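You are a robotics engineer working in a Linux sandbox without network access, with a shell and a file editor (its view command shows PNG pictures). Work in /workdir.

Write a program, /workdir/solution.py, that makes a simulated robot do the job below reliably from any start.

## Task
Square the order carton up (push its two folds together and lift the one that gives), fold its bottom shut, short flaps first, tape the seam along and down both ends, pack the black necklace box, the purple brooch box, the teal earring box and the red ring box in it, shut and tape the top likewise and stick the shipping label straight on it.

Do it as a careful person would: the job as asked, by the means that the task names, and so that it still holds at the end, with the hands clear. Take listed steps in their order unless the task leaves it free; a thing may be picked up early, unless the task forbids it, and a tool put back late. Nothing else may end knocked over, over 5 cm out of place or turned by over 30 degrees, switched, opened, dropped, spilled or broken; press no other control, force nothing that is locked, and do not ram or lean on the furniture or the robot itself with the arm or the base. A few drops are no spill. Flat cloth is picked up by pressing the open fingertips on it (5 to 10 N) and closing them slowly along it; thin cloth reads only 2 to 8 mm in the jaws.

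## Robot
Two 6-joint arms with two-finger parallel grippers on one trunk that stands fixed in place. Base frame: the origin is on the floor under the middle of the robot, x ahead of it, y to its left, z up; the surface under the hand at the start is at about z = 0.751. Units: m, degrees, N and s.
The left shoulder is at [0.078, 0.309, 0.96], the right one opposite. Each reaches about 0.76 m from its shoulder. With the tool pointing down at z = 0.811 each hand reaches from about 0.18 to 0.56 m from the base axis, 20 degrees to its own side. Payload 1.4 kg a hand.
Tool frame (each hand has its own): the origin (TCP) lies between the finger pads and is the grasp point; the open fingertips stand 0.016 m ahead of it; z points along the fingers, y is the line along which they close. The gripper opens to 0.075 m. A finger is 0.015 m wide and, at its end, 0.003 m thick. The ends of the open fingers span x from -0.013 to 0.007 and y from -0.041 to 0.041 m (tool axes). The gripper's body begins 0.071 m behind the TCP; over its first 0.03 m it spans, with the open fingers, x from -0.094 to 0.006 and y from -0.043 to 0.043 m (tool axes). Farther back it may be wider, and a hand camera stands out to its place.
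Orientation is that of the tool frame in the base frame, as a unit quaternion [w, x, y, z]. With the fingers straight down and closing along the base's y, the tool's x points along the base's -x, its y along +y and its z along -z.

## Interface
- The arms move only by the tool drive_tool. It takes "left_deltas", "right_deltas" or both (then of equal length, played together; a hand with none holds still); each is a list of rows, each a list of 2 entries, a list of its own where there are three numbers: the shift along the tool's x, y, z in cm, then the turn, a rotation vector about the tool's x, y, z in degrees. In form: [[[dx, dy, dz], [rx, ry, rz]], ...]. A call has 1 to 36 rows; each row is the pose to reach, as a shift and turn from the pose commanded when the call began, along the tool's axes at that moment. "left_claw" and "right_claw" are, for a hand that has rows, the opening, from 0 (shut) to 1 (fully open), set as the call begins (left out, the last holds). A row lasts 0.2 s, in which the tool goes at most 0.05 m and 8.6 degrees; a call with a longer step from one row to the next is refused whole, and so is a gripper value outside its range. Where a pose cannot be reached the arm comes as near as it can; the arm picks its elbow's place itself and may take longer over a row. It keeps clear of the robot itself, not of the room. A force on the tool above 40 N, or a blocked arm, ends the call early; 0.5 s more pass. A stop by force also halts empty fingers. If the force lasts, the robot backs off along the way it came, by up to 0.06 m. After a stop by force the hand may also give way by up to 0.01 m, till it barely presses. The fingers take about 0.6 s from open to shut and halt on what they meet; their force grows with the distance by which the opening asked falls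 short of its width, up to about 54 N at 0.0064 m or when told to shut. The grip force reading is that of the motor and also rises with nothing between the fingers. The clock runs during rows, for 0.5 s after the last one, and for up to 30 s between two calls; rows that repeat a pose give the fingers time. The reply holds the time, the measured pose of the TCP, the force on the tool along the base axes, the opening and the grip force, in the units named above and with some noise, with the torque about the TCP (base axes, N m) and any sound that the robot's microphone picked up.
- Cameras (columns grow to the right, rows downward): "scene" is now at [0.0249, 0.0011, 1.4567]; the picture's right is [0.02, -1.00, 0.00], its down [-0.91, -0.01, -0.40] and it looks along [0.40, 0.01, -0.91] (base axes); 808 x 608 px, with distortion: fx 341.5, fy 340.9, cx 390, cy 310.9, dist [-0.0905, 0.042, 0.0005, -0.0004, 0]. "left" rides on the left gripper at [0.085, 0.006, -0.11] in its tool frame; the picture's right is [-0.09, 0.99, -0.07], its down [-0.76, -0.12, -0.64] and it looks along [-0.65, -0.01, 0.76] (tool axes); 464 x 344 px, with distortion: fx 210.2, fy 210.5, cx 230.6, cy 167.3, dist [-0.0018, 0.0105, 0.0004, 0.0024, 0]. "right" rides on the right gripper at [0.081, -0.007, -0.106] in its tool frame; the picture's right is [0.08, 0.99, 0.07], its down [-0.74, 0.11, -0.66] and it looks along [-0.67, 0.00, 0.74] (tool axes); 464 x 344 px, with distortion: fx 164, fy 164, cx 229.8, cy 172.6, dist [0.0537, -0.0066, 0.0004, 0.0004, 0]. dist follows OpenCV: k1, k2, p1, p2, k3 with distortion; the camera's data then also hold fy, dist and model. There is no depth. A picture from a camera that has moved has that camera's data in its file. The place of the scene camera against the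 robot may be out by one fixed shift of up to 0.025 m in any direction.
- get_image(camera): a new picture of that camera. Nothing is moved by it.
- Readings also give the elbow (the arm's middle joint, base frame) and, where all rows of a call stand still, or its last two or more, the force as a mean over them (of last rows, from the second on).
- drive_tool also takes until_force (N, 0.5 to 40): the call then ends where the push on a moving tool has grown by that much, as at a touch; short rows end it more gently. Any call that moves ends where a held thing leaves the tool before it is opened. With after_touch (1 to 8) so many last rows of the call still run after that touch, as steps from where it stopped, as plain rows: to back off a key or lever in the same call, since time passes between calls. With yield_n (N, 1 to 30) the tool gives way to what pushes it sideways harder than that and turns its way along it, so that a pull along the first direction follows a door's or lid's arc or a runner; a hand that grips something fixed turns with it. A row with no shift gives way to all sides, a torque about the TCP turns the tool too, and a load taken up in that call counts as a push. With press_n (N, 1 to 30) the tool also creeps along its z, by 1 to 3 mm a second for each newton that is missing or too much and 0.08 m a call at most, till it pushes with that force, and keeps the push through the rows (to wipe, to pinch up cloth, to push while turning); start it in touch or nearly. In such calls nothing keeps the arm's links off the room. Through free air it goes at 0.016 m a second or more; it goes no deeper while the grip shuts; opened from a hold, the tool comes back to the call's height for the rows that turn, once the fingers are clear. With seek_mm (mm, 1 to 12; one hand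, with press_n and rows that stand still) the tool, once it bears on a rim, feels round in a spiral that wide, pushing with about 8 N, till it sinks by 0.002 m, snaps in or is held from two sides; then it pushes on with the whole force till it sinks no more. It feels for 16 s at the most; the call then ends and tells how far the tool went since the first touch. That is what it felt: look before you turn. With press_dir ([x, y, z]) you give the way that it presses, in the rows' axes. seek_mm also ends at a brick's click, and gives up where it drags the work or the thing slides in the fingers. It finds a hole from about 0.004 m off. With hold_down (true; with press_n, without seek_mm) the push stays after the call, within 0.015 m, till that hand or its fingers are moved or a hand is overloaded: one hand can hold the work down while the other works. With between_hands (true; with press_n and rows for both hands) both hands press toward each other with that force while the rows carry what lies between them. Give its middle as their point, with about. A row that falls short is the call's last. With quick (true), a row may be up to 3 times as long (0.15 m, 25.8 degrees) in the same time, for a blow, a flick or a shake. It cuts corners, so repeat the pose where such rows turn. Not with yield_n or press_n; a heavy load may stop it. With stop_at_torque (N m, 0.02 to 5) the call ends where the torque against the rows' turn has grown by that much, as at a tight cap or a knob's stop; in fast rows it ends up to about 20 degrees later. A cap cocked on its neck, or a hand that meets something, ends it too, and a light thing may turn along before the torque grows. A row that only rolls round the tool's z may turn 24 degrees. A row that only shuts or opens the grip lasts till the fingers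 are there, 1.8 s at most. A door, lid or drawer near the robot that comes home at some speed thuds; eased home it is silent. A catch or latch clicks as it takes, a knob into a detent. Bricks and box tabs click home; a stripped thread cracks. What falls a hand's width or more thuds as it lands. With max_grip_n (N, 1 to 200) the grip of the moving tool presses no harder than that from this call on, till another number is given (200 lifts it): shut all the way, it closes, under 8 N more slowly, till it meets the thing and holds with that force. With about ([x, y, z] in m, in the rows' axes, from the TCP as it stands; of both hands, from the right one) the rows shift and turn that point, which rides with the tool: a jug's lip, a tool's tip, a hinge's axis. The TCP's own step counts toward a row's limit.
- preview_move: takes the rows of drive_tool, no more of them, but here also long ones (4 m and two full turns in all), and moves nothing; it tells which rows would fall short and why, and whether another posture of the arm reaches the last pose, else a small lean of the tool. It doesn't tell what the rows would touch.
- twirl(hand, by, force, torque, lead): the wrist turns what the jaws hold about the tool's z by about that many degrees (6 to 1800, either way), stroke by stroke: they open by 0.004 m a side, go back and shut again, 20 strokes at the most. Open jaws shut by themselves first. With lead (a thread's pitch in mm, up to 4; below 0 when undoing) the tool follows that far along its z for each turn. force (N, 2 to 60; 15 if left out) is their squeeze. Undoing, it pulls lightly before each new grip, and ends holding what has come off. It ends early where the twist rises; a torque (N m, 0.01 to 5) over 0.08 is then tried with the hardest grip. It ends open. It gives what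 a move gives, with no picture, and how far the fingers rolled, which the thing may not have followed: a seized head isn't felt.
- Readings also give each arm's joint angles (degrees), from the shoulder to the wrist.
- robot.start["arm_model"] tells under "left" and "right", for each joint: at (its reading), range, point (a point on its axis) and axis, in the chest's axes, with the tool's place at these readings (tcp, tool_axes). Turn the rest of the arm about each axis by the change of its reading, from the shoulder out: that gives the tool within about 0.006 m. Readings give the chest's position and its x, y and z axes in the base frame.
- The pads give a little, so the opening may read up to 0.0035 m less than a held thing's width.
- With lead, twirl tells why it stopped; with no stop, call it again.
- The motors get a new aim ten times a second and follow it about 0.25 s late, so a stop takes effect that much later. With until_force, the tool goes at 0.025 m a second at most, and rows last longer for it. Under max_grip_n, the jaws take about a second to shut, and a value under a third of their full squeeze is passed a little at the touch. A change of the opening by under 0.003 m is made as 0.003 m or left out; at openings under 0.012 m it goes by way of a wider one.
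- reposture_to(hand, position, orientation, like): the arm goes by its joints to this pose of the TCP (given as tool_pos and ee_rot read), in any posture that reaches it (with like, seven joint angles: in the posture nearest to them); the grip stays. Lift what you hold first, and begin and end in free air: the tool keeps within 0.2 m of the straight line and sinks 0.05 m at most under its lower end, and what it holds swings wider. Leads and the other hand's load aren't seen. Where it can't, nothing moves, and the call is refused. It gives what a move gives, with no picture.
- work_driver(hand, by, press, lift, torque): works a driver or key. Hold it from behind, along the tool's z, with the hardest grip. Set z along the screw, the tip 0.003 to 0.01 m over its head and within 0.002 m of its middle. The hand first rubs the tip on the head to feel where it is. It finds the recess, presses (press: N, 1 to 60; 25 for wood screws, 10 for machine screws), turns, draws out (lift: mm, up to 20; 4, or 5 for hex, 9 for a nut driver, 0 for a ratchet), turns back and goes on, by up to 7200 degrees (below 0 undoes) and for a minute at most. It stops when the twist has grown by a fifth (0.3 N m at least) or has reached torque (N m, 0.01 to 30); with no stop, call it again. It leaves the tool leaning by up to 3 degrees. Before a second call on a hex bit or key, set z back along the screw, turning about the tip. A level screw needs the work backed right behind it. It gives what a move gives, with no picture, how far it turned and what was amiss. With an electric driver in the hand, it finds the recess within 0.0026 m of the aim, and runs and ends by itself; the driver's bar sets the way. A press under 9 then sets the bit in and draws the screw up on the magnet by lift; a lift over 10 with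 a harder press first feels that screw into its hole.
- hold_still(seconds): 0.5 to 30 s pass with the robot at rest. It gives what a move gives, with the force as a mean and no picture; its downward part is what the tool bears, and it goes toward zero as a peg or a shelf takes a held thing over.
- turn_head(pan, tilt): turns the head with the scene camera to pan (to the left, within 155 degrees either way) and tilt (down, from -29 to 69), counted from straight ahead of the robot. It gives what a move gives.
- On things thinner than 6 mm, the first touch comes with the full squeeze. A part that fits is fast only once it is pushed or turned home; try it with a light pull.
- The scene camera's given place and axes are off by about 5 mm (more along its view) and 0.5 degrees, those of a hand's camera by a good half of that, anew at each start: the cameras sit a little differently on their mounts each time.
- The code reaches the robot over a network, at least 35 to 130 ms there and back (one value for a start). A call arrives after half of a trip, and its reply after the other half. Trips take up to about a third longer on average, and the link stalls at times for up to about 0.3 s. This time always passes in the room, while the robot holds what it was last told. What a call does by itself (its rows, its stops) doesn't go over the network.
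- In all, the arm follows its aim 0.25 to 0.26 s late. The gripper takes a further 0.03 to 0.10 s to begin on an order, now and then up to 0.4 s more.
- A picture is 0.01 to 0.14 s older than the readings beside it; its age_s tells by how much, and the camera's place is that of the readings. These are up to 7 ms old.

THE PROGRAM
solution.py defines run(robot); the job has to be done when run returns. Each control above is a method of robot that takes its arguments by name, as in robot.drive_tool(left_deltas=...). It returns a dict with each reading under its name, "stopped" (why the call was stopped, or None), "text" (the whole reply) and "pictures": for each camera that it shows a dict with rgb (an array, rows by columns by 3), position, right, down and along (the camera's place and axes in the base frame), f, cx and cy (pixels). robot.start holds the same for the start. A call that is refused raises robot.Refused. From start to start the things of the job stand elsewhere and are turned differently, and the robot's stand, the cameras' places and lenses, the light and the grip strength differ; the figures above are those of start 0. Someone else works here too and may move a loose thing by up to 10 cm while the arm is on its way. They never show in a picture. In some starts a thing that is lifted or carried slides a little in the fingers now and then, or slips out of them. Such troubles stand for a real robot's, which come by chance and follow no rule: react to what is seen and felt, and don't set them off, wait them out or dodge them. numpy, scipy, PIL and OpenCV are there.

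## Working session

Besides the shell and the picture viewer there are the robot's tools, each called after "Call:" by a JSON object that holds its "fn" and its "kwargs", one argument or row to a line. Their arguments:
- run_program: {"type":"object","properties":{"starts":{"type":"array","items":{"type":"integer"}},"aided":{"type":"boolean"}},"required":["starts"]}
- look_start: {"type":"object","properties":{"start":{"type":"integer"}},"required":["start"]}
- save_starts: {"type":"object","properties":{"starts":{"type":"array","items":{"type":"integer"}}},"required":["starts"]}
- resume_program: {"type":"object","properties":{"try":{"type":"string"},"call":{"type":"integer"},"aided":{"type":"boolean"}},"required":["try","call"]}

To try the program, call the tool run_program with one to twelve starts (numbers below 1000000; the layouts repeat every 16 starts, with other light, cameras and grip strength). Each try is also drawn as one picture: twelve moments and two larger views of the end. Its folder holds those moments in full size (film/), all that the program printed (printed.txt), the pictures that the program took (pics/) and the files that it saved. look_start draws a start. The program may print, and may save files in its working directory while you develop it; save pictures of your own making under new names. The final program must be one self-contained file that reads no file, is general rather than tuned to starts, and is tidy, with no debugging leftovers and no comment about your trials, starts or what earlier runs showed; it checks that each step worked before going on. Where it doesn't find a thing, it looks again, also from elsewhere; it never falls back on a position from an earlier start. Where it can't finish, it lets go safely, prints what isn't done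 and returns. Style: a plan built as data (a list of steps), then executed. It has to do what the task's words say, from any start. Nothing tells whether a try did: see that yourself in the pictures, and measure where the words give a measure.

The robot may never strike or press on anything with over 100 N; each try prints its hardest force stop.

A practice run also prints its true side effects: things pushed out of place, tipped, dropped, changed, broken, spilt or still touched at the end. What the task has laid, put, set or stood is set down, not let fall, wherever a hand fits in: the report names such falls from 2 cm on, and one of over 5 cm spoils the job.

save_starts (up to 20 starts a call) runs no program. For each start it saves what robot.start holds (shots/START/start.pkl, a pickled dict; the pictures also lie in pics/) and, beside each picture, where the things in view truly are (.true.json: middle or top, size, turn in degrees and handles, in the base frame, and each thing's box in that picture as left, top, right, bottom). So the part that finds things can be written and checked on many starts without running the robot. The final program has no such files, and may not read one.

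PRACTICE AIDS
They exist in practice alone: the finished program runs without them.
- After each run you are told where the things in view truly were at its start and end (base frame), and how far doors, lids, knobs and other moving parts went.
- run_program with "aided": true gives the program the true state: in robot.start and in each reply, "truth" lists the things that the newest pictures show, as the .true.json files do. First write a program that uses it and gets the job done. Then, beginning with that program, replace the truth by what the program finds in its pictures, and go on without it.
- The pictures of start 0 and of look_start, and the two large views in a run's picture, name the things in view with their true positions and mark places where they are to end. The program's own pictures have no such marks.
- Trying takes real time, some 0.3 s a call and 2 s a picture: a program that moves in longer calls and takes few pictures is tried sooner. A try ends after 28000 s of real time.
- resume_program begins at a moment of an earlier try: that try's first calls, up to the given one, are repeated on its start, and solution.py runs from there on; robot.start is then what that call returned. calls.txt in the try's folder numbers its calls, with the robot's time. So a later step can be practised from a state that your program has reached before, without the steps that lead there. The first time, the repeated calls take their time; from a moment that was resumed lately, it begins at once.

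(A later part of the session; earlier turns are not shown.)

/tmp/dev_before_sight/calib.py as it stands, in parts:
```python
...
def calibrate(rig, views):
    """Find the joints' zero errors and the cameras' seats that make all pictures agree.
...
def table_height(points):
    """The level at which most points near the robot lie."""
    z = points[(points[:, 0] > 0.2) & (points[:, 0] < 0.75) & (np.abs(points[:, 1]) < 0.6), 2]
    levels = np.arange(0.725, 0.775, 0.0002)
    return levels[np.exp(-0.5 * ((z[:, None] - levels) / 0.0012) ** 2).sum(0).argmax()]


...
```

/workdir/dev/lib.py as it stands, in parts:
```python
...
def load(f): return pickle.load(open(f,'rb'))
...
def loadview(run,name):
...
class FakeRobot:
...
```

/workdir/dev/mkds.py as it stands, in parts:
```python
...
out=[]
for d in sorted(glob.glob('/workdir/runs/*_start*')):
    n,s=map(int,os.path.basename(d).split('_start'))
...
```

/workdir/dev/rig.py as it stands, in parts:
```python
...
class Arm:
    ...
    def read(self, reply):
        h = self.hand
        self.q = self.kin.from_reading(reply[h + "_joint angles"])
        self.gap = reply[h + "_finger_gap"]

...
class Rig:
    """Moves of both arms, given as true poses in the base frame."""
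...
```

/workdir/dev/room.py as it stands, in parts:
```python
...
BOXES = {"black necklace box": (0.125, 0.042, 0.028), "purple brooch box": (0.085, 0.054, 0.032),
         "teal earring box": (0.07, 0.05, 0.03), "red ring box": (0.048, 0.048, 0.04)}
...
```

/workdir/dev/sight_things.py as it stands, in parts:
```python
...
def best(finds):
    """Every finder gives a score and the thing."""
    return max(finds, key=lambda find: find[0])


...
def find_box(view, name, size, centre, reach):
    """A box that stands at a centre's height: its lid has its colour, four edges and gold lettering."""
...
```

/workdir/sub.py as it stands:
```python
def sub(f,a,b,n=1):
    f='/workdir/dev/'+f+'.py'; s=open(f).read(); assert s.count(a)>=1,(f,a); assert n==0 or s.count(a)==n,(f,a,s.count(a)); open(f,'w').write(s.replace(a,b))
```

```bash
cd /workdir && ls runs/102_start335/pics | tail; python3 -c "
from PIL import Image
import glob
fs=sorted(glob.glob('runs/102_start335/pics/*.png'))[-3:]
im=Image.new('RGB',(1392,400))
for i,f in enumerate(fs):
    a=Image.open(f)
    if 'scene' in f: a=a.crop((80,280,260,435)).resize((464,400),Image.LANCZOS)
    im.paste(a,(464*i,0))
im.save('/tmp/m.png')"; cat dev/calib.py | head -150
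```

```text
555_left.json
555_left.png
556_scene.json
556_scene.png
558_left.json
558_left.png


# ---------------------------------------------------------------- self-calibration

MIRROR = np.array([-1, 1, 1, 1, -1, -1])
SURVEY = np.array([[15, 25, 66, 80, 6, 6], [-17, 25, 55, 82, 14, -60], [8, 8, 98, 52, -12, -80],
                   [27, -15, 138, 20, -22, -23], [37, -4, 116, 35, -29, 15], [11, 38, 58, 82, -2, 87],
                   [-14, 12, 100, 42, 35, 80], [-32, 0, 142, 4, 59, 50], [-32, 0, 108, 45, 32, -20]], float)
ASIDE = np.array([-70.0, 8, 90, 75, 0, 0])


def both(q):
    return {"left": q * MIRROR, "right": q}


def features(view):
    """Directions (camera axes) and descriptors of the picture's spots, the gripper left out."""
    spots, words = cv2.SIFT_create(1500, contrastThreshold=0.015).detectAndCompute(cv2.cvtColor(view.rgb, cv2.COLOR_RGB2GRAY), None)
    rays = view.rays(np.array([s.pt for s in spots]) - 0.25)
    rays /= np.linalg.norm(rays, axis=1, keepdims=True)
    return rays @ view.R, np.sqrt(words / words.sum(1, keepdims=True))


def skew(a, b, base):
    """Angle by which two rays from the ends of a base line miss each other."""
    spread = np.sum(np.cross(a, base) ** 2 + np.cross(b, base) ** 2, -1)
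    return np.sum(np.cross(a, b) * base, -1) / np.sqrt(spread + 1e-12)


def match_views(views):
    found = [features(v) for v in views]
    pairs = []
    for i, j in zip(*np.triu_indices(len(views), 1)):
        alike = found[i][1] @ found[j][1].T
        own, other = np.arange(len(alike)), alike.argmax(1)
        best, mutual = alike[own, other].copy(), alike.argmax(0)[other] == own
        alike[own, other] = 0
        keep = mutual & (1 - best < 0.65 * (1 - alike.max(1)))
        a, b = found[i][0][keep], found[j][0][other[keep]]
        ra, rb, base = a @ views[i].R.T, b @ views[j].R.T, unit(views[j].p - views[i].p)
        keep = (np.abs(skew(ra, rb, base)) < 0.1) & (ra @ base > rb @ base - 0.1)
        if views[i].camera == views[j].camera:
            keep &= np.linalg.norm(a - b, axis=1) > 0.02
        if keep.sum() > 3:
            pairs.append(np.c_[np.tile([i, j], (keep.sum(), 1)), a[keep], b[keep]])
    pairs = np.vstack(pairs)
    return pairs[:, 0].astype(int), pairs[:, 1].astype(int), pairs[:, 2:5], pairs[:, 5:]


def calibrate(rig, views):
    """Find the joints' zero errors and the cameras' seats that make all pictures agree.

    Returns the points of the room that the pictures have in common.
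    """
    i, j, a, b = match_views(views)
    seat = [0.002] * 3 + [0.25] * 3
    zero = [0.4, 0.4, 0.4, 2.5, 2.5, 3.0]
    spread = np.array(zero + seat + zero + seat + [0.01] * 3 + [0.6] * 3 + [0.003] * 6)
    slack = np.tile([0.0004] * 3 + [0.07] * 3, len(views))
    shared, size = len(spread), len(spread) + len(slack)

    def places(x):
        errors = (x[:shared] * spread).reshape(6, 6)
        for k, h in enumerate(HANDS):
            rig.arm[h].set_errors(errors[2 * k], errors[5, 3 * k:3 * k + 3])
            rig.mount[h] = errors[2 * k + 1]
        rig.mount["scene"] = errors[4]
        for v in views:
            rig.correct(v)
        return np.array([np.r_[v.p, rotvec(v.R @ v.given[1].T)] for v in views]) + (x[shared:] * slack).reshape(-1, 6)

    given = np.array([v.given[1] for v in views])

    def lines(first, second):
        return (np.einsum("nij,nj->ni", (from_rotvec(first[:, 3:]) @ given)[i], a),
                np.einsum("nij,nj->ni", (from_rotvec(second[:, 3:]) @ given)[j], b), second[j, :3] - first[i, :3])

    x, nudges = np.zeros(size), 1e-5 * np.eye(6)
    cells = np.repeat(np.arange(len(i)), 12), (np.c_[i, j].repeat(6, 1) * 6 + np.arange(12) % 6).ravel()
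    for k, scale in enumerate([0.05, 0.03, 0.03, 0.02, 0.012, 0.008, 0.005, 0.005, 0.003, 0.003] + [0.002] * 20):
        if k in (0, 10):
            moved = np.stack([(places(x + 0.01 * e) - places(x - 0.01 * e)).ravel() / 0.02 for e in np.eye(size)[:shared]], 1)
            chain = np.c_[moved, np.diag(slack)]
        at = places(x)
        miss = skew(*lines(at, at))
        slope = np.stack([skew(*lines(at + e, at)) for e in nudges] + [skew(*lines(at, at + e)) for e in nudges], 1)
        weight = 1 / (1 + (miss / scale) ** 2) / scale
        slope = csr_matrix((((slope - miss[:, None]) * 1e5 * weight[:, None]).ravel(), cells), shape=(len(i), len(slack)))
        x -= np.linalg.solve(chain.T @ (slope.T @ slope).toarray() @ chain + np.eye(size), chain.T @ (slope.T @ (weight * miss)) + x)
    at = places(x)
    rig.debug = x[shared:].reshape(-1, 6), slope, at
    ra, rb, base = lines(at, at)
    across = np.cross(ra, rb)
    good = (np.abs(skew(ra, rb, base)) < 0.003) & (np.linalg.norm(across, axis=1) > 0.3)
    reach = np.sum(np.cross(base, rb) * across, 1) / (np.sum(across ** 2, 1) + 1e-12)
    return (at[i, :3] + ra * reach[:, None])[good & (reach > 0.1)]


def table_height(points):
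    """The level at which most points near the robot lie."""
    z = points[(points[:, 0] > 0.2) & (points[:, 0] < 0.75) & (np.abs(points[:, 1]) < 0.6), 2]
    levels = np.arange(0.725, 0.775, 0.0002)
    return levels[np.exp(-0.5 * ((z[:, None] - levels) / 0.0012) ** 2).sum(0).argmax()]


def survey(rig):
    views = []
    rig.take(rig.robot.turn_head(pan=-12, tilt=58))
    for q in SURVEY:
        rig.swing(both(q))
        rig.take(rig.robot.hold_still(seconds=0.5))
        views += [rig.look(h) for h in HANDS]
    rig.swing(both(ASIDE))
    views.append(rig.look("scene"))
    return views, calibrate(rig, views)


def backdrop(points):
    """The leaflet's slanted plane, behind which the table's machines stand, as a block."""
    points = points[(points[:, 2] > table_height(points) + 0.03) & (points[:, 0] > 0.55)]
    dice, best = np.random.default_rng(0), []
    for _ in range(300):
        a, b, c = dice.choice(points, 3, replace=False)
        normal = cross(b - a, c - a)
        best = max(best, points[np.abs((points - a) @ normal) < 0.005 * np.linalg.norm(normal)], key=len)
    normal = np.linalg.svd(best - best.mean(0), full_matrices=False)[2][2]
    R = frame(Z - normal[2] * normal, x=normal * np.sign(normal[0]))
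    return block(best.mean(0) + 0.19 * R[:, 0], R, [0.4, 3, 0.8])
```

View /tmp/m.png

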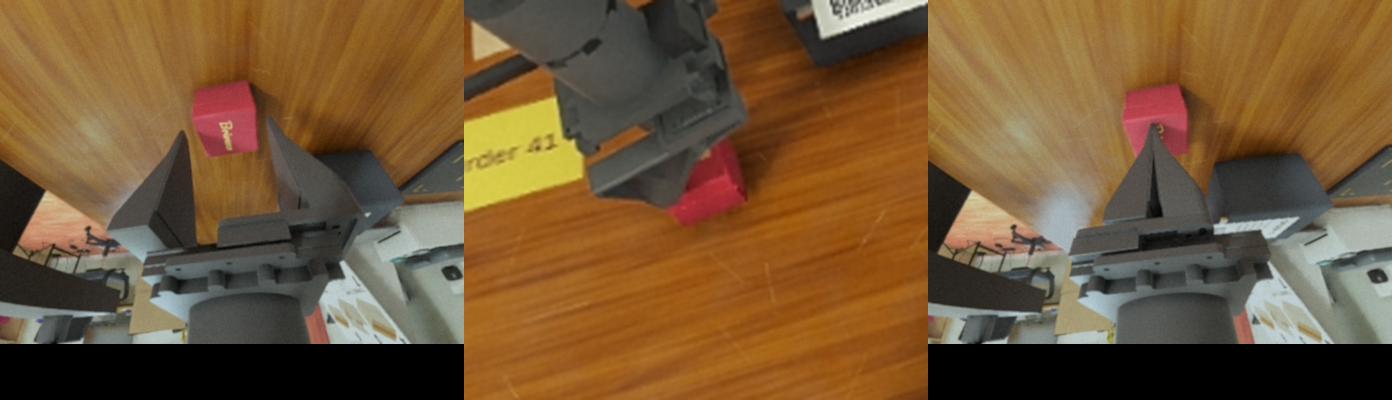

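```bash
cd /workdir && grep -n "def look_around" -A45 dev/see.py; cat mk.sh; cat lq; ls dev | grep -v "^exp" | tr '\n' ' '; cat dev/job.py
```

```text
162:def look_around(job):
163-    """Learn the arms' and cameras' errors, and find the table and all things on it."""
164-    views, points = survey(job.rig)
165-    job.room = room = Room(job.rig, table_height(points))
166-    room.things["back"] = [backdrop(points)]
167-    job.expect(job.note("carton", see(job, "flat carton", lambda view: find_flat_carton(view, room.level), 0.42, WORK - 0.2 * Y)))
168-    job.tints = tints(views[-1], job.carton)
169-    see_label(job)
170-    see_gun(job)
171-    for name in BOXES:
172-        see_box(job, name)
173-    job.park()
174-
175-
176-def knows_all_things(job):
177-    return all(name in job.things for name in BOXES)
178-
179-
180-def look_again(job):
181-    if knows_all_things(job):
182-        see_carton(job)
183-        see_gun(job)
#!/bin/sh
# ./mk.sh [python line appended] ; env T=tail lines, D=dry start|no, X=extra dev file
cd /workdir/dev; cat $(cat parts.txt) job.py sight_things.py sight_gun.py sight_carton.py see.py erect.py flaps.py tape.py pack.py label.py main.py truesight.py drive.py $X > ../solution.py; cd ..; echo "$1" >> solution.py
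cd /tmp; [ "$D" = no ] || python3 /workdir/dev/dry.py $D 2>&1 | grep -v "(check\|roller s" | tail -${T:-8} | cut -c1-200
#!/bin/sh
# compact log
./lg "$1" "$2" ${3:-60} ${4:-260} | grep -v "^PIC [0-9]*[slr]$" | sed 's/ g0\.0//g; s/ t=[0-9]*//; s/ t90//; s/ label\[[^ ]* y[-0-9]* t0//'
ba.py ba2.py calib.py cam.py dbg.py drive.py dropper.py dry.py erect.py final_096.txt final_100.txt final_solution.txt flaps.py head.txt job.py kin.py label.py lib.py main.py mkds.py mont.py pack.py parts.txt prim.py ref.py rig.py room.py routelog.py see.py sight_carton.py sight_gun.py sight_things.py sol.py stepwise.py tape.py tbox.py tcal.py tcar.py tcar2.py tfall.py tgun.py truesight.py 

# ---------------------------------------------------------------- the job's state and common moves

DOWN = frame(-Z, x=-X)
PARK = {"left": np.array([25.0, 0, 95, 70, 0, 0]), "right": np.array([-45.0, 0, 95, 70, 0, 0])}
LIFT = np.array([0.0, -9, 0, 9, 0, 0])

# The carton's places (x, y, yaw) at which the arms have reach to spare, the best one first.
FOR_SQUARING = 0.395, -0.165, -96
FOR_THE_BOTTOM = np.array(list(product((0.42, 0.405, 0.435, 0.45, 0.462, 0.472), (-0.195, -0.175, -0.215, -0.235), [-47])))
FOR_THE_TOP = np.array(list(product((0.458, 0.44, 0.47, 0.482), (-0.205, -0.18, -0.225), [-48])))
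FOR_PACKING = np.array([[0.078, -0.32, swing - 83] + turn(Z, swing) @ (0.337 * X) for swing in sorted(range(-12, 25, 2), key=abs)])


def bearing(v):
    return math.degrees(math.atan2(v[1], v[0]))


def other_hand(hand):
    return HANDS[1 - HANDS.index(hand)]


def raised(pose, by):
    return pose[0] + by * Z, pose[1]


def backed(pose, by):
    return pose[0] - by * pose[1][:, 2], pose[1]


def leaning(way, pitch):
    """Axes of a hand that points down and, by some degrees, along a level direction."""
    return turn(cross(way, Z), pitch) @ frame(-Z, x=-way)


def touch(point, toward, R, gap=0.0):
    """The pose in which the fingertips' foremost corner in a direction lies at a point."""
    n = np.tanh(8 * toward @ R)
    return point - R @ [0.0075 * n[0] - 0.0005, (gap / 2 + 0.003) * n[1], TIP[2]], R


class Job:
    """The robot, what it knows of the room, and the moves that all steps share."""

    def __init__(self, robot):
        self.rig = Rig(robot)
        self.arm = self.rig.arm
        self.room = Room(self.rig, 0.75)
        self.view = self.tints = self.carton = self.gun_home = self.gun_colours = self.held = self.hold = None
        self.things, self.troubles, self.fallen, self.strip_unfinished = {}, [], set(), False

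    def move(self, goals, **options):
        """Straight moves, given as poses by hand or as a list of such."""
        if isinstance(goals, list):
            goals = {h: [g[h] for g in goals] for h in goals[0]}
        push = {h: self.arm[h].push for h in goals}
        stopped = self.rig.line(goals, **options)
        if stopped and "left the tool" in stopped and not any(len(self.room.load[h]) for h in goals):
            push.update(options.get("push", {}))
            goals, push = ({h: v[-1] if isinstance(v, list) else v for h, v in by_hand.items()} for by_hand in (goals, push))
            stopped = self.rig.line(goals, **{**options, "push": push})
        check(not stopped, f"a move was stopped ({stopped})")

    def go(self, hand, goal, gap=None):
        self.room.go(hand, goal, None if gap is None else gap / FULL_GAP)

    def jaws(self, hands, gap, **options):
        self.rig.grip({h: gap / FULL_GAP for h in ([hands] if isinstance(hands, str) else hands)}, **options)

    def pinch(self, *hands):
        self.jaws(hands, 0)
        check(all(self.arm[h].gap > 0.001 for h in hands), "a flap is not between the fingers")

    def bear(self, **forces):
        """Change what the hands push with, where they are."""
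        self.move({h: self.arm[h].aim for h in forces}, rest=2, push=forces)

    def is_parked(self, hand):
        return np.abs(self.arm[hand].want - PARK[hand]).max() < 3

    def park(self, *hands):
        for hand in hands or HANDS:
            if not self.is_parked(hand):
                self.go(hand, PARK[hand])

    def look(self, camera="scene"):
        """A picture in which the arms are left out."""
        self.view = self.rig.look(camera)
        self.view.cover(np.vstack([self.room.balls(hand, arm.bent) for hand, arm in self.arm.items()]))
        return self.view

    def heard(self, sound):
        return sound in self.rig.reply["text"].partition("heard")[2].partition("\n")[0]

    def expect(self, carton):
        self.carton = carton
        self.room.things["carton"] = carton.blocks()
        return carton

    def note(self, name, thing):
        self.things[name] = thing
        self.room.things[name] = thing.blocks()
        return thing

    def crowding(self, thing, name="carton", want=0.03):
        """How near a thing would come to the others: 0 with room to spare, 4 in touch."""
        shell = filled(thing.blocks(), 0.04)
        return 4 * max(0, 1 - self.room.space(np.vstack([shell, shell + (thing.p - shell) * LEVEL / 2]), name).min() / want) ** 2
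```

```bash
cd /workdir && cat dev/drive.py | head -150; cat dev/tcal.py | head -60
```

```text
def enc(v):
    if isinstance(v, (Block, Carton, Gun)): return ('$', type(v).__name__, v.__dict__)
    return {k: enc(w) for k, w in v.items()} if isinstance(v, dict) else v
def dec(v):
    if isinstance(v, tuple) and len(v) == 3 and isinstance(v[0], str) and v[0] == '$':
        o = object.__new__(globals()[v[1]]); o.__dict__.update(v[2]); return o
    return {k: dec(w) for k, w in v.items()} if isinstance(v, dict) else v
def mark(job, name, at=None):
    checkpoint(job.rig, name, z0=job.room.level, at=at, job=enc({k: v for k, v in job.__dict__.items() if k not in ('rig', 'arm', 'room', 'view')}), room={k: v for k, v in job.room.__dict__.items() if k != 'rig'})
def resumed(robot, run, n, base=None):
    g, ex = restore(robot, run, n, base); job = Job(g.robot); job.rig = g; job.arm = g.arm
    if 'job' not in ex: furnish(job, ex['z0'], ex['points']); return job, (0, 1)
    job.__dict__.update(dec(ex['job'])); job.room = Room(g, ex['z0']); job.room.__dict__.update(ex['room'])
    job.troubles = []
    if 'boxes' in job.__dict__: job.things = dict(job.__dict__.pop('boxes'), gun=job.__dict__.pop('gun'))
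    return job, ex['at']
WATCH = {}
def watch(job):
    play = job.rig.play
    def low(k, v):
        if v < WATCH.get(k, (9e9,))[0]:
            f = sys._getframe(2)
            while f.f_code.co_name in ('line', 'swing', 'move', 'go', 'bear', 'park', 'roll', 'lay', 'lift', 'carry', 'fold'): f = f.f_back
            WATCH[k] = v, f.f_lineno
    def watched(paths, *a, **k):
        room = job.room; n = max(map(len, paths.values()))
        for i in range(n - 1, -1, -2):
            q = {h: paths[h][min(i, len(paths[h]) - 1)] if h in paths else job.arm[h].want for h in HANDS}; balls = {h: room.balls(h, q[h]) for h in HANDS}
            low('arms', 1000 * min(room.between(link_balls(job.arm[h].kin, q[h]), balls[other_hand(h)]) for h in HANDS))
            for h in paths:
                A = job.arm[h]; low(h[0] + 'm', 2.5 * A.margin(A.true_pose(q[h], 0))); b = balls[h]
                for name, t in room.things.items():
                    if name not in ('carton', 'table') and distances(A.true_pose(q[h], 0)[0][None], np.array(t))[0] > 0.012: low(h[0] + '>' + name[:5], 1000 * (distances(b[:, :3], np.array(t)) - b[:, 3]).min())
        return play(paths, *a, **k)
    job.rig.play = watched
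def watched(limit=9):
    s = ' '.join('%s%.0f@%d' % (k, v / (2.5 if k[1:] == 'm' else 1), n) for k, (v, n) in WATCH.items() if v < limit); WATCH.clear(); return s
class Enough(Exception): pass
def drive(job, at=(0, 0), until=(99, 0)):
    import traceback
    def wrap(k, i, action):
        name = getattr(action, 'func', action).__name__
        def wrapped(job):
            if i is not None and not job.troubles:
                if (k, i) < at: return
                if (k, i) >= until: raise Enough
            t = time.process_time(); log('>>', k, '-' if i is None else i, name)
            try:
                if (k, i) in FORCE: FORCE.pop((k, i))(job)
                r = (job.park() or True) if i is None and is_dry(job) else action(job)
            except (Trouble, job.rig.robot.Refused) as e:
                tb = traceback.extract_tb(e.__traceback__); log('TROUBLE', name, e, [f.lineno for f in tb][1:3], tb[1].line[:90]); print('TROUBLE', k, name, e, '#%d' % _N[0]) if _LOG else None
                if _LOG: job.rig.look('scene')
                raise
            if w := watched(): log('   WATCH', w)
            if r is not None and not r: log('   NO'); print('NO', k, name)
            if i is not None: mark(job, '%s %.1f s' % (name, time.process_time() - t), (k, i + 1))
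            return r
        return wrapped
    plain = {n: globals()[n] for n in ('let_go', 'look_again')}
    with suppress(Enough):
        for k, step in list(enumerate(PLAN))[at[0]:]:
            globals().update({n: wrap(k, None, f) for n, f in plain.items()})
            if not attempt(job, Step(step.what, [wrap(k, i, a) for i, a in enumerate(step.actions)], wrap(k, None, step.worked))):
                with suppress(Trouble, job.rig.robot.Refused): let_go(job)
                print('GIVEN UP', k); return
        log('ALL DONE'); print('ALL DONE') if _LOG else None
def run(robot):
    if hasattr(type(robot), 'DRY') and not RESUME:
        n = int(sys.argv[1]) % 16 if len(sys.argv) > 1 else 3; job, at = resumed(robot, (60 + n // 8, 16 + n), 42); at = (1, 0)
    elif RESUME: job, at = resumed(robot, *RESUME)
    else: job, at = Job(Counted(robot)), (0, 0); note_truth(robot.start)
    if is_dry(job): watch(job); go_dry(); globals().update(TRIES=1)
    try: drive(job, AT or at, UNTIL)
    except Exception as e:
        import traceback; log(traceback.format_exc()); print('CRASH', repr(e)[:200], [(f.name, f.lineno) for f in traceback.extract_tb(e.__traceback__)][4:])
    if BYE: job.rig.swing(both(np.array([-100., -20, 60, 0, 0, 0]))); bye(job.rig)
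def fail(job): raise Trouble('forced')
RESUME, AT, UNTIL, FORCE, BYE = None, None, (99, 0), {}, False
import sys; sys.path.insert(0,'dev')
from lib import *
def tmodel(T):
    C = np.array(T['order carton back wall']['pivot']); Dp = np.array(T['order carton left wall']['pivot'])
    u=unit((np.array(T['order carton back wall']['pivot'])-T['order carton left wall']['centre'])*[1,1,0]); v=np.cross(Z,u); z0=T['red ring box']['foot_top_z'][0]
    A=Dp-0.145*u; A[2]=z0+0.005; C[2]=z0+0.01
    segs=loop([A-0.12*v,C-0.12*v,C+0.12*v,A+0.12*v])
    for n in ('black necklace box','purple brooch box','teal earring box','red ring box','shipping label'):
        t=T[n]; R=turn(Z,t['yaw']); s=np.array(t['size'])/2
        segs+=loop([t['centre']+R@(s*[a,b,1]) for a,b in ((1,1),(1,-1),(-1,-1),(-1,1))])
    return segs
if __name__=='__main__':
    run=int(sys.argv[1]); s=int(rundir(run).split('start')[1]); T=truth_of(s)
    V=[loadview(run,n) for n in viewnames(run)[:19]]
    rig=Rig(FakeRobot())
    i,j,a,b=match_views(V); print(len(i),[int(((i==k)|(j==k)).sum()) for k in range(19)])
    pts=calibrate(rig,V); print(len(pts),table_height(pts),T['red ring box']['foot_top_z'][0])
    for h in HANDS: print(rig.arm[h].zero,rig.mount[h]*[1000,1000,1000,1,1,1])
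    print(rig.mount['scene']*[1000,1000,1000,1,1,1])
    segs=tmodel(T); ims=[]
    for v in [V[k] for k in (0,2,6,10,14,1,3,7,11,18)]:
        im=big(v); draw(im,v,segs); ims.append(cv2.resize(im if v.camera!='scene' else im[100:444,120:584],None,fx=.8,fy=.8,interpolation=cv2.INTER_AREA))
    sheet(ims,5,'a')
    print('slack rms',rig.debug[0].std(0))
    segs=np.array(segs); c=np.array([.45,0,.76])
    for cam in ('left','right','scene'):
        x,sh=fit_edges([v for v in V if v.camera==cam],lambda x,v:(segs-c)@from_rotvec(x[3:]).T+c+x[:3],np.zeros(6),[.01]*3+[1]*3,reaches=(12,8,6,4,3,2,2))
        print(cam,x*[1000,1000,1000,1,1,1],sh)
```

```bash
cd /workdir && grep -n "def note_seen" -A28 dev/*.py | cut -c1-260 | head -50; D=no ./mk.sh "UNTIL=(1,0)"; grep -n "0 0 look_around" -A14 runs/095_start127/log.txt 2>/dev/null | cut -c1-200 | head; ls runs/095_start127 | head -20
```

```text
dev/truesight.py:10:def note_seen(job, name, score, thing, view, more=''):
dev/truesight.py-11-    s = '  SEE %s %s %.2f %s y%.0f' % (name, view.camera[0], score, _i(1000 * thing.p[:2]), bearing(thing.R[:, 0])); car = 'carton' in name
dev/truesight.py-12-    if car: s += ' sk%.0f %s' % (thing.skew, _i(thing.flaps[0]))
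dev/truesight.py-13-    if 'gun' in name: s += ' ' + 'ABECD'[int(np.argmax([R[2] @ thing.R[2] for R in Gun.RESTS]))] + (' mid%s' % _i(1000 * thing.at(np.array([-0.039, -0.007, 0]))) if 'gun' in job.fallen else '')
dev/truesight.py-14-    if TRUTH:
dev/truesight.py-15-        t = t_carton(job, thing) if car else true_gun() if 'gun' in name else t_block('shipping label' if name == 'label' else name, thing.size); per = 360 if car or 'gun' in name else 90 if 'red' in name else 180
dev/truesight.py-16-        s += ' ERR %s %.1f' % (_i(1000 * (thing.p - t.p)), (bearing(thing.R[:, 0]) - bearing(t.R[:, 0]) + per / 2) % per - per / 2)
dev/truesight.py-17-        if car: s += ' sk%.0f %s' % (thing.skew - t.skew, _i(thing.flaps[0] - t.flaps[0]))
dev/truesight.py-18-    log(s, more)
dev/truesight.py-19-def go_dry():
dev/truesight.py-20-    def see_held_gun(job): job.held = Gun(-GUN_GRASP[1].T @ GUN_GRASP[0], GUN_GRASP[1].T); return job.held
dev/truesight.py-21-    def see_held_label(job, way):
dev/truesight.py-22-        p, R = job.arm['left'].pose; S = turn(Z, bearing(way)) @ turn(Y, DROOP); return Block(p + R @ TIP + S[:, 0] * 0.043, S, LABEL)
dev/truesight.py-23-    globals().update(see_held_gun=see_held_gun, see_held_label=see_held_label, see_carton=lambda job: job.carton, check_unmoved=lambda job: None, see_gun=lambda job, *a: job.things['gun'],
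dev/truesight.py-24-                     see_box=lambda job, name, *a: job.things[name], see_label=lambda job: job.things['label'])
dev/truesight.py-25-def furnish(job, z0, points):
dev/truesight.py-26-    job.room = Room(job.rig, z0); job.things = {}
dev/truesight.py-27-    for name in BOXES: job.note(name, t_block(name, BOXES[name]))
dev/truesight.py-28-    label = job.note('label', t_block('shipping label', LABEL)); way = label.R[:, 0] * np.sign(label.R[0, 0])
dev/truesight.py-29-    f = job.note('feeder', Block(label.p + 0.026 * way - 0.0375 * Z, label.R, FEEDER))
dev/truesight.py-30-    job.room.things['back'] = [backdrop(points)]
dev/truesight.py-31-    job.gun_home = job.note('gun', true_gun())
dev/truesight.py-32-    job.expect(t_carton(job))
1:>> 0 0 look_around
2-#2 t=4 l[413 184 1008] e[1 1 -1] f[0 0 0] g75.0 r[413 -182 1008] e[1 0 -1] f[0 0 1] g75.0  C[0.456,-0.072,0.743] y-88 t0 label[0.594,0.181,0.816] y-79 t0 lw=2.0
3-PIC 004l 
4-PIC 005r 
5-#6 t=7 l[464 422 1058] e[5 3 0] f[2 0 -3] g75.0 r[459 -417 1047] e[0 2 -11] f[-1 0 4] g75.0  gun[0.551,-0.396,0.77] y28 t0 kw=178
6-PIC 008l 
7-PIC 009r rw=2.0
8-#10 t=9 l[451 326 995] e[-1 4 0] f[-1 -1 2] g75.0 r[452 -323 994] e[-1 -1 0] f[0 0 1] g75.0  
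9-PIC 012l 
10-PIC 013r 
004l.pkl
004l.png
005r.pkl
005r.png
008l.pkl
008l.png
009r.pkl
009r.png
012l.pkl
012l.png
013r.pkl
013r.png
016l.pkl
016l.png
017r.pkl
017r.png
020l.pkl
020l.png
021r.pkl
021r.png
```

Call:
{"fn": "run_program", "kwargs": {
  "starts": [335],
  "aided": true
}}

```text
start 335: the program ran to its end; ended at 36 s after 48 calls; force stops 0; side effects: none; picture: runs/103_start335/film.png
truly, at the start (base frame, m): order carton middle [0.456, -0.072, 0.743], turned -88.0 degrees; black necklace box middle [0.349, 0.254, 0.755], turned 80.0 degrees; order carton inside top [0.414, -0.074, 0.817], turned -88.0 degrees; purple brooch box middle [0.334, 0.165, 0.757], turned -141.0 degrees; teal earring box middle [0.449, 0.18, 0.756], turned -123.0 degrees; red ring box middle [0.473, 0.311, 0.761], turned -74.0 degrees; shipping label middle [0.594, 0.181, 0.816], turned -79.0 degrees; order carton left bottom flap middle [0.374, -0.043, 0.749], turned to 0.0 degrees (shut 90.0, open 0.0); order carton front bottom flap middle [0.372, -0.075, 0.743], turned to 0.0 degrees (shut 90.0, open 0.0); order carton left wall middle [0.454, -0.04, 0.749], turned to 2.0 degrees (shut 90.0, open 0.0); order carton back bottom flap middle [0.377, -0.22, 0.751], turned to 0.0 degrees (shut 90.0, open 0.0); order carton back wall middle [0.461, -0.217, 0.751], turned to 178.0 degrees (shut 90.0, open 0.0); order carton left top flap middle [0.535, -0.037, 0.749], turned to 0.0 degrees (shut 90.0, open 0.0); order carton front top flap middle [0.54, -0.069, 0.743], turned to 0.0 degrees (shut 90.0, open 0.0); label feeder middle [0.62, 0.186, 0.779], turned -79.0 degrees; order carton back top flap middle [0.545, -0.214, 0.751], turned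 to 0.0 degrees (shut 90.0, open 0.0)
truly, at the end (base frame, m): order carton middle [0.456, -0.072, 0.743], turned -88.0 degrees; black necklace box middle [0.349, 0.254, 0.755], turned 80.0 degrees; order carton inside top [0.414, -0.074, 0.817], turned -88.0 degrees; purple brooch box middle [0.334, 0.165, 0.757], turned -141.0 degrees; teal earring box middle [0.449, 0.18, 0.756], turned -123.0 degrees; red ring box middle [0.473, 0.311, 0.761], turned -74.0 degrees; shipping label middle [0.594, 0.181, 0.816], turned -79.0 degrees; order slip middle [0.536, 0.469, 0.741], turned -84.0 degrees; flower brooch middle [0.518, 0.578, 0.746], turned -174.0 degrees; order carton right bottom flap middle [0.381, -0.253, 0.745], turned to -0.0 degrees (shut 90.0, open 0.0); order carton back bottom flap middle [0.377, -0.22, 0.751], turned to 0.0 degrees (shut 90.0, open 0.0); red tape gun middle [0.551, -0.396, 0.77], turned 28.0 degrees; order carton right wall middle [0.462, -0.25, 0.745], turned to 2.0 degrees (shut 90.0, open 0.0); bead bracelet middle [0.527, 0.679, 0.747]; order carton back wall middle [0.461, -0.217, 0.751], turned to 178.0 degrees (shut 90.0, open 0.0); hang tag middle [0.662, 0.463, 0.741], turned -79.0 degrees
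truly, parts that move: order carton left bottom flap turns from 90 (shut) to 0 (open) degrees: 0 at the start, 0 to 0 on the way, 0 at the end; order carton front bottom flap turns from 90 (shut) to 0 (open) degrees: 0 at the start, 0 to 0 on the way, 0 at the end; order carton left wall turns from 90 (shut) to 0 (open) degrees: 2 at the start, 2 to 2 on the way, 2 at the end; order carton back bottom flap turns from 90 (shut) to 0 (open) degrees: 0 at the start, 0 to 0 on the way, 0 at the end; order carton back wall turns from 90 (shut) to 0 (open) degrees: 178 at the start, 178 to 178 on the way, 178 at the end; order carton left top flap turns from 90 (shut) to 0 (open) degrees: 0 at the start, 0 to 0 on the way, 0 at the end; order carton front top flap turns from 90 (shut) to 0 (open) degrees: 0 at the start, 0 to 0 on the way, 0 at the end; order carton back top flap turns from 90 (shut) to 0 (open) degrees: 0 at the start, 0 to 0 on the way, 0 at the end
```

```bash
cd /workdir && grep SEE runs/103_start335/log.txt; grep -n "def checkpoint" -A22 dev/dbg.py | cut -c1-220; ls runs/103_start335 | grep -v "^[0-9][0-9][0-9][lrs]\."; for d in runs/095_start* runs/091_start* runs/088_start*; do echo $d $(grep -m1 "SEE red" $d/log.txt | cut -c1-100); done
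```

```text
  SEE flat carton s 0.46 [448 -144] y-87 sk2 [0 0 0 0] ERR [-6 0 10] 0.5 sk-0 [0 0 0 0] 
  SEE label s 2.42 [582 177] y11 ERR [-9 -4 10] 0.0 
  SEE tape gun s 0.96 [566 -365] y28 A ERR [-13 5 10] 0.0 
  SEE black necklace box s 2.87 [340 252] y170 ERR [-6 -3 10] -0.1 
  SEE purple brooch box s 3.19 [327 164] y129 ERR [-4 -2 10] -0.0 
  SEE teal earring box s 2.85 [439 178] y145 ERR [-6 -3 10] -1.8 
  SEE red ring box s 2.77 [463 307] y109 ERR [-7 -4 10] 3.2 
55:def checkpoint(rig, name, **extra):
56-    if not _LOG: return
57-    pickle.dump(dict(n=_N[0], mount=rig.mount, seat=rig.seat, arms={h: dict(a.__dict__, kin=None) for h, a in rig.arm.items()}, truth=TRUTH, extra=extra), open('ck%d.pk' % _N[0], 'wb'))
58-    log('CHECKPOINT', name, _N[0])
59-def rdir(run):
60-    import glob
61-    return '/workdir/runs/%03d_start%d' % run if isinstance(run, tuple) else glob.glob('/workdir/runs/%03d_*' % run)[0]
62-def restore(robot, run, n, base=None):
63-    import glob
64-    f = glob.glob(rdir(run) + '/ck%d.pk' % n)
65-    if not f and not base: base = run, max(k for k in (int(os.path.basename(f)[2:-3]) for f in glob.glob(rdir(run) + '/ck*.pk')) if k < n)
66-    d = pickle.load(open(f[0] if f else rdir(base[0]) + '/ck%d.pk' % base[1], 'rb'))
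67-    if not f:
68-        f = open(rdir(run) + '/calls.pkl', 'rb')
69-        while True:
70-            c = pickle.load(f); d['truth'].update({t['name']: t for t in c['reply'].get('truth') or []})
71-            if c['n'] == n: d['arms'] = c['arms']; break
72-    r = Counted(robot, n)
73-    if 'left_joint angles' not in r.start: r.start = r.hold_still(seconds=0.5)
74-    rig = Rig(r); rig.seat = d['seat']; rig.mount = d['mount']; TRUTH.update(d['truth'])
75-    for h, a in rig.arm.items(): a.__dict__.update({k: v for k, v in d['arms'][h].items() if k != 'kin'})
76-    if hasattr(type(robot), 'DRY'): robot.adopt(rig, d['truth'])
77-    return rig, d['extra']
calls.pkl
calls.txt
ck48.pk
film
film.png
log.txt
pics
printed.txt
solution.py
runs/095_start112 SEE red ring box s 2.58 [466 169] y87 ERR [0 0 -2] 2.6
runs/095_start113 SEE red ring box s 2.81 [453 139] y45 ERR [-1 -2 1] -2.7
runs/095_start114 SEE red ring box s 2.37 [468 55] y104 ERR [0 0 1] -0.2
runs/095_start115 SEE red ring box s 2.32 [493 202] y98 ERR [-1 -2 -1] 0.7
runs/095_start116 SEE red ring box s 2.54 [442 148] y143 ERR [0 -2 0] -1.1
runs/095_start117 SEE red ring box s 2.48 [554 49] y96 ERR [0 -1 -2] -0.7
runs/095_start118 SEE red ring box s 2.32 [554 178] y86 ERR [1 -2 -2] 4.1
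runs/095_start119 SEE red ring box s 2.89 [434 135] y102 ERR [1 -1 -1] 1.3
runs/095_start122 SEE red ring box s 2.44 [521 99] y127 ERR [0 -3 1] -1.5
runs/095_start125 SEE red ring box s 2.57 [461 256] y117 ERR [0 0 -1] 1.7
runs/095_start126 SEE red ring box s 2.13 [602 113] y83 ERR [-1 0 0] 1.8
runs/095_start127 SEE red ring box s 2.95 [471 313] y108 ERR [1 1 -2] 2.4
runs/091_start64 SEE red ring box s 2.33 [466 169] y87 ERR [0 -1 -2] 3.2
runs/091_start65 SEE red ring box s 2.48 [453 140] y49 ERR [-1 -1 0] 0.6
runs/091_start66 SEE red ring box s 2.28 [468 55] y104 ERR [0 0 1] -0.2
runs/091_start67 SEE red ring box s 2.38 [492 204] y99 ERR [-2 -1 0] 2.2
runs/091_start68 SEE red ring box s 2.74 [442 150] y145 ERR [0 1 0] 0.5
runs/091_start69 SEE red ring box s 2.35 [554 49] y96 ERR [-1 -1 -2] -0.6
runs/091_start70 SEE red ring box s 2.48 [554 179] y85 ERR [0 -1 -2] 2.8
runs/091_start71 SEE red ring box s 2.53 [434 135] y102 ERR [1 0 0] 1.3
runs/091_start72 SEE red ring box s 2.73 [398 187] y103 ERR [0 -1 -1] 1.7
runs/091_start73 SEE red ring box s 2.74 [496 292] y78 ERR [1 1 -1] -0.2
runs/091_start78 SEE red ring box s 2.49 [602 111] y83 ERR [-1 -2 -1] 2.3
runs/091_start91 SEE red ring box s 2.21 [595 167] y78 ERR [-2 -1 -1] 4.2
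runs/088_start53 SEE red ring box s 2.41 [552 49] y98 ERR [-3 0 -1] 0.7
runs/088_start55 SEE red ring box s 3.00 [434 136] y102 ERR [1 0 -1] 1.5
runs/088_start56 SEE red ring box s 2.52 [398 186] y102 ERR [-1 -1 -2] 1.5
runs/088_start58 SEE red ring box s 2.83 [520 100] y126 ERR [-2 -3 1] -2.5
runs/088_start61 SEE red ring box s 2.60 [462 257] y115 ERR [0 0 -1] 0.2
runs/088_start62 SEE red ring box s 2.71 [604 112] y83 ERR [0 -1 -1] 1.8
runs/088_start63 SEE red ring box s 2.43 [470 312] y109 ERR [0 0 -3] 2.6
runs/088_start75 SEE red ring box s 2.41 [594 167] y77 ERR [-2 0 -1] 2.6
```

```bash
cd /workdir && cat dev/lib.py | head -60; cat > /tmp/lv.py <<'E'
import sys, glob, pickle; sys.path.insert(0,'/workdir/dev')
from lib import *
from multiprocessing import Pool
def one(d):
    try:
        run=(int(d.split('/')[-1][:3]), int(d.split('start')[1]))
        names=sorted(f.split('/')[-1][:-4] for f in glob.glob(d+'/[0-9][0-9][0-9][lrs].pkl'))[:19]
        if len(names)<19 or names[0]!='004l': return None
        V=[loadview(run,n) for n in names]
        rig=Rig(FakeRobot())
        pts=calibrate(rig,V)
        import re
        z=float(re.search(r'label\[[^,]*,[^,]*,([0-9.]*)\]',open(d+'/log.txt').read()).group(1))-0.0753
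        return run, pts, z
    except Exception as e:
        print(d, repr(e)); return None
if __name__=='__main__':
    ds={}
    for d in sorted(glob.glob('/workdir/runs/*_start*')):
        if int(d.split('/')[-1][:3])>=60 and glob.glob(d+'/004l.pkl'): ds[d.split('start')[1]]=d
    print(len(ds))
    with Pool(4) as p: R=[r for r in p.map(one, list(ds.values())) if r]
    pickle.dump(R,open('/tmp/lv.pkl','wb'))
E
nproc; OMP_NUM_THREADS=1 OPENBLAS_NUM_THREADS=1 python3 /tmp/lv.py
```

```text
# offline helper: loads the dev pieces into one namespace
import os, pickle, json, glob, sys
for _f in open('/workdir/dev/parts.txt').read().split():
    exec(compile(open('/workdir/dev/'+_f).read(), '/workdir/dev/'+_f, 'exec'))
def draw(im, view, segs, col=(0,255,0), sc=1):
    for a,b in segs:
        px=view.project(np.linspace(a,b,12))
        if np.abs(px).max()<3000: cv2.polylines(im,[np.round(((px+0.5)*sc-0.5)*16).astype(np.int32)],False,col,1,cv2.LINE_AA,4)
def big(view, sc=1):
    return cv2.resize(view.rgb,None,fx=sc,fy=sc,interpolation=cv2.INTER_CUBIC)
def sheet(ims, cols, name):
    h=max(i.shape[0] for i in ims); w=max(i.shape[1] for i in ims)
    M=np.zeros((h*((len(ims)+cols-1)//cols),w*cols,3),np.uint8)
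    for k,i in enumerate(ims):
        if i.ndim==2: i=np.dstack([i]*3)
        M[k//cols*h:k//cols*h+i.shape[0],k%cols*w:k%cols*w+i.shape[1]]=i
    cv2.imwrite('/workdir/v/'+name+'.png',M[...,::-1])
def loop(P): return [(P[i],P[(i+1)%len(P)]) for i in range(len(P))]
def truth_of(s):
    d={}
    for k in (s%16,s%16+16):
      for c in ['scene','left','right']:
        for t in json.load(open(f'/workdir/shots/{k}/pics/000_{c}.true.json'))['things']: d[t['name']]=t
    return d
def load(f): return pickle.load(open(f,'rb'))
def rundir(n): return '/workdir/runs/%03d_start%d'%n if isinstance(n,tuple) else glob.glob('/workdir/runs/%03d_*'%n)[0]
def SV(k): return (60+k%16//8,16+k%16)
def loadview(run,name):
    f=rundir(run)+'/'+name; d=load(f+'.pkl'); v=View.__new__(View); v.__dict__.update(d['view']); v.rgb=np.ascontiguousarray(cv2.imread(f+'.png')[...,::-1]); v.name=name; v.cover(np.zeros((0,4)))
    v.truth={t['name']:t for t in d['truth'] or []}; v.arms={}
    for h in HANDS:
        a=Arm.__new__(Arm); a.__dict__.update(d['arms'][h]); a.kin=Kinematics(h); v.arms[h]=a
    if name=='039s':
        m=load(sorted(glob.glob(rundir(run)+'/ck*.pk'))[0])['mount']['scene']; p,R=v.given; v.p,v.R=p+R@m[:3],R@from_rotvec(m[3:])
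    if v.camera in HANDS and len(v.reading)==2:
        a=v.arms[v.camera]; (p0,R0),(pq,Rq),(p1,R1)=a.kin.pose(v.reading[0]),a.kin.pose(a.q),v.tool
        p=p0+R0@R1.T@(v.p-p1); R=R0@R1.T@v.R; v.p=p1+R1@Rq.T@(p-pq); v.R=R1@Rq.T@R
    return v
def viewnames(run): return sorted((os.path.basename(f)[:-4] for f in glob.glob(rundir(run)+'/[0-9]*[lrs].pkl')),key=lambda s:int(s[:-1]))
def loadcalls(run):
    out=[]
    with open(rundir(run)+'/calls.pkl','rb') as f:
        while True:
            try: out.append(pickle.load(f))
            except EOFError: return out
class FakeRobot:
    class Refused(Exception): pass
    def __init__(s,n=0): s.start=load(f'/workdir/shots/{n}/start.pkl')
def ortho(v, o, e1, e2, r1, r2, res=0.0003):
    A,B=np.meshgrid(np.arange(r1[0],r1[1],res), np.arange(r2[1],r2[0],-res))
    px=v.project(o+A[...,None]*e1+B[...,None]*e2).astype(np.float32)
    im=cv2.remap(v.rgb,px,None,cv2.INTER_CUBIC)
    im=(255*(im/255.)**0.7).astype(np.uint8)
    for a in np.arange(math.ceil(r1[0]*100),r1[1]*100):
        for b in np.arange(math.ceil(r2[0]*100),r2[1]*100):
            p=(int((a/100-r1[0])/res),int((r2[1]-b/100)/res)); cv2.circle(im,p,2 if a%5==0 and b%5==0 else 1,(0,255,0) if a%5==0 or b%5==0 else (0,160,255),-1)
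            if a%5==0 and b%5==0: cv2.putText(im,'%d,%d'%(a,b),p,0,0.4,(255,255,255))
    return im
2
81
```

```bash
cd /workdir && cat > /tmp/lv2.py <<'E'
import pickle, numpy as np
R=pickle.load(open('/tmp/lv.pkl','rb'))
levels = np.arange(0.725, 0.775, 0.0002)
out=[]
for run,P,z0 in R:
    z = P[(P[:, 0] > 0.2) & (P[:, 0] < 0.75) & (np.abs(P[:, 1]) < 0.6), 2]
    h=np.exp(-0.5 * ((z[:, None] - levels) / 0.0012) ** 2).sum(0)
    lv=levels[h.argmax()]
    far=np.abs(levels-lv)>0.005
    out.append((h[far].max()/h.max(), run[1], len(P), len(z), round(1000*(lv-z0),1), round(h.max()), round(h[far].max()), round(1000*(levels[far][h[far].argmax()]-z0),1)))
    if run[1]==335:
        print(np.histogram(1000*(z-z0),np.arange(-10,21,1))[0])
out.sort(reverse=True)
for o in out[:14]: print('%.2f'%o[0],*o[1:])
print(len(out), np.round(sorted(o[4] for o in out),1))
E
python3 /tmp/lv2.py
```

```text
[ 7  8 12  9 16 12 36 22 16 16  7 12 11 11 13 10 32 32 34 17 13  1  5  5
  1  0  1  0  2  0]
0.79 335 1904 550 7.5 88 69 -3.1
0.61 22 1606 753 -3.7 133 81 6.3
0.57 54 2055 761 -3.1 158 90 6.9
0.56 6 1801 803 -4.1 154 86 6.3
0.56 61 1945 655 -4.5 104 58 5.3
0.54 48 2559 2079 -2.3 158 85 -7.5
0.52 58 1926 1007 -0.9 189 99 7.3
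0.51 63 1952 687 -5.3 114 59 7.5
0.51 45 2434 922 -4.1 189 97 26.3
0.51 57 2376 793 -3.9 154 78 6.1
0.51 16 2879 2513 -4.3 134 68 7.9
0.49 78 1503 648 -3.5 129 63 7.7
0.49 70 2182 746 -3.7 158 77 7.1
0.46 17 2168 1700 -4.5 209 97 0.7
81 [-5.3 -4.5 -4.5 -4.5 -4.5 -4.3 -4.3 -4.1 -4.1 -4.1 -4.1 -3.9 -3.9 -3.9
 -3.9 -3.9 -3.9 -3.9 -3.7 -3.7 -3.7 -3.7 -3.7 -3.7 -3.7 -3.7 -3.7 -3.7
 -3.5 -3.5 -3.5 -3.5 -3.5 -3.3 -3.1 -3.1 -3.1 -3.1 -3.1 -3.1 -3.1 -3.1
 -2.9 -2.9 -2.9 -2.9 -2.9 -2.9 -2.9 -2.9 -2.9 -2.7 -2.7 -2.7 -2.7 -2.5
 -2.5 -2.5 -2.5 -2.3 -2.3 -2.3 -2.3 -2.1 -2.1 -2.1 -1.9 -1.9 -1.7 -1.5
 -1.5 -1.3 -1.1 -1.1 -1.1 -1.1 -1.1 -0.9 -0.9 -0.9  7.5]
```

```bash
cd /workdir && cat > /tmp/e.py <<'E'
from sub import sub
sub('calib', '''    """The level at which most points near the robot lie."""
    z = points[(points[:, 0] > 0.2) & (points[:, 0] < 0.75) & (np.abs(points[:, 1]) < 0.6), 2]
    levels = np.arange(0.725, 0.775, 0.0002)
    return levels[np.exp(-0.5 * ((z[:, None] - levels) / 0.0012) ** 2).sum(0).argmax()]
''', '''    """The points near the robot crowd at two levels: the table's and, a centimetre higher, the flat carton's."""
    def crowd(levels):
        return np.exp(-0.5 * ((z[:, None] - levels) / 0.0012) ** 2).sum(0)

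    z = points[(points[:, 0] > 0.2) & (points[:, 0] < 0.75) & (np.abs(points[:, 1]) < 0.6), 2]
    levels = np.arange(0.725, 0.775, 0.0002)
    rough = levels[(2 * crowd(levels) + crowd(levels + 0.01) - crowd(levels - 0.01)).argmax()]
    return levels[(crowd(levels) * (np.abs(levels - rough) < 0.004)).argmax()]
''')
sub('see', '''    """A box near where it was; failing that, on any face and anywhere but among the machines."""
    def find(view):
        score, found = find_box(view, name, size, near, reach)
''', '''    """A box near where it was, as it lay or upright; failing that, on any face and anywhere but among the machines."""
    def find(view):
        score, found = best(find_box(view, name, lying, near, reach) for lying in {tuple(size), BOXES[name]})
''')
E
PYTHONPATH=. python3 /tmp/e.py; ./final.sh; cat > /tmp/lv3.py <<'E'
import pickle, numpy as np, sys
sys.path.insert(0,'/workdir'); import solution as S
R=pickle.load(open('/tmp/lv.pkl','rb'))
levels = np.arange(0.725, 0.775, 0.0002)
m=[]
for run,P,z0 in R:
    z = P[(P[:, 0] > 0.2) & (P[:, 0] < 0.75) & (np.abs(P[:, 1]) < 0.6), 2]
    c=lambda l:np.exp(-0.5 * ((z[:, None] - l) / 0.0012) ** 2).sum(0)
    old=levels[c(levels).argmax()]; new=S.table_height(P)
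    f=2*c(levels)+c(levels+.01)-c(levels-.01)
    m.append((round(f[np.abs(levels-new)>0.005].max()/f.max(),2),run[1]))
    if abs(old-new)>1e-6: print(run, 1000*(old-z0), 1000*(new-z0))
print(sorted(m)[-6:])
E
python3 /tmp/lv3.py; grep -n "class Block" -A12 dev/room.py
```

```text
undefined set()
unused set() set()
2689 lines; longest 148
(103, 335) 7.499999999997509 -3.100000000001324
[(np.float64(0.54), 69), (np.float64(0.54), 117), (np.float64(0.55), 24), (np.float64(0.55), 46), (np.float64(0.56), 29), (np.float64(0.61), 48)]
237:class Block:
238-    """A box, the label or its feeder."""
239-
240-    def __init__(self, p, R, size):
241-        self.p, self.R, self.size = np.array(p, float), R, np.array(size)
242-
243-    def shifted(self, x):
244-        return Block(self.p + [x[0], x[1], 0], turn(Z, x[2]) @ self.R, self.size)
245-
246-    def blocks(self):
247-        return np.array([block(self.p, self.R, self.size)])
248-
249-
```

```bash
cd /workdir; cat > /tmp/mont.py <<'E'
import sys, glob
from PIL import Image, ImageDraw
ds=sorted(glob.glob('/workdir/runs/%s_start*'%sys.argv[1]))
im=Image.new('RGB',(4*330,3*300))
for i,d in enumerate(ds):
    f=sorted(glob.glob(d+'/pics/*_scene.png'))[-1]
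    a=Image.open(f).convert('RGB').crop((375,235,573,415)).resize((330,300),Image.LANCZOS)
    ImageDraw.Draw(a).text((4,4),d.split('start')[1],fill=(255,255,255))
    im.paste(a,(330*(i%4),300*(i//4)))
im.save('/tmp/m.png')
E
python3 /tmp/mont.py 100
```

```text
(no output)
```

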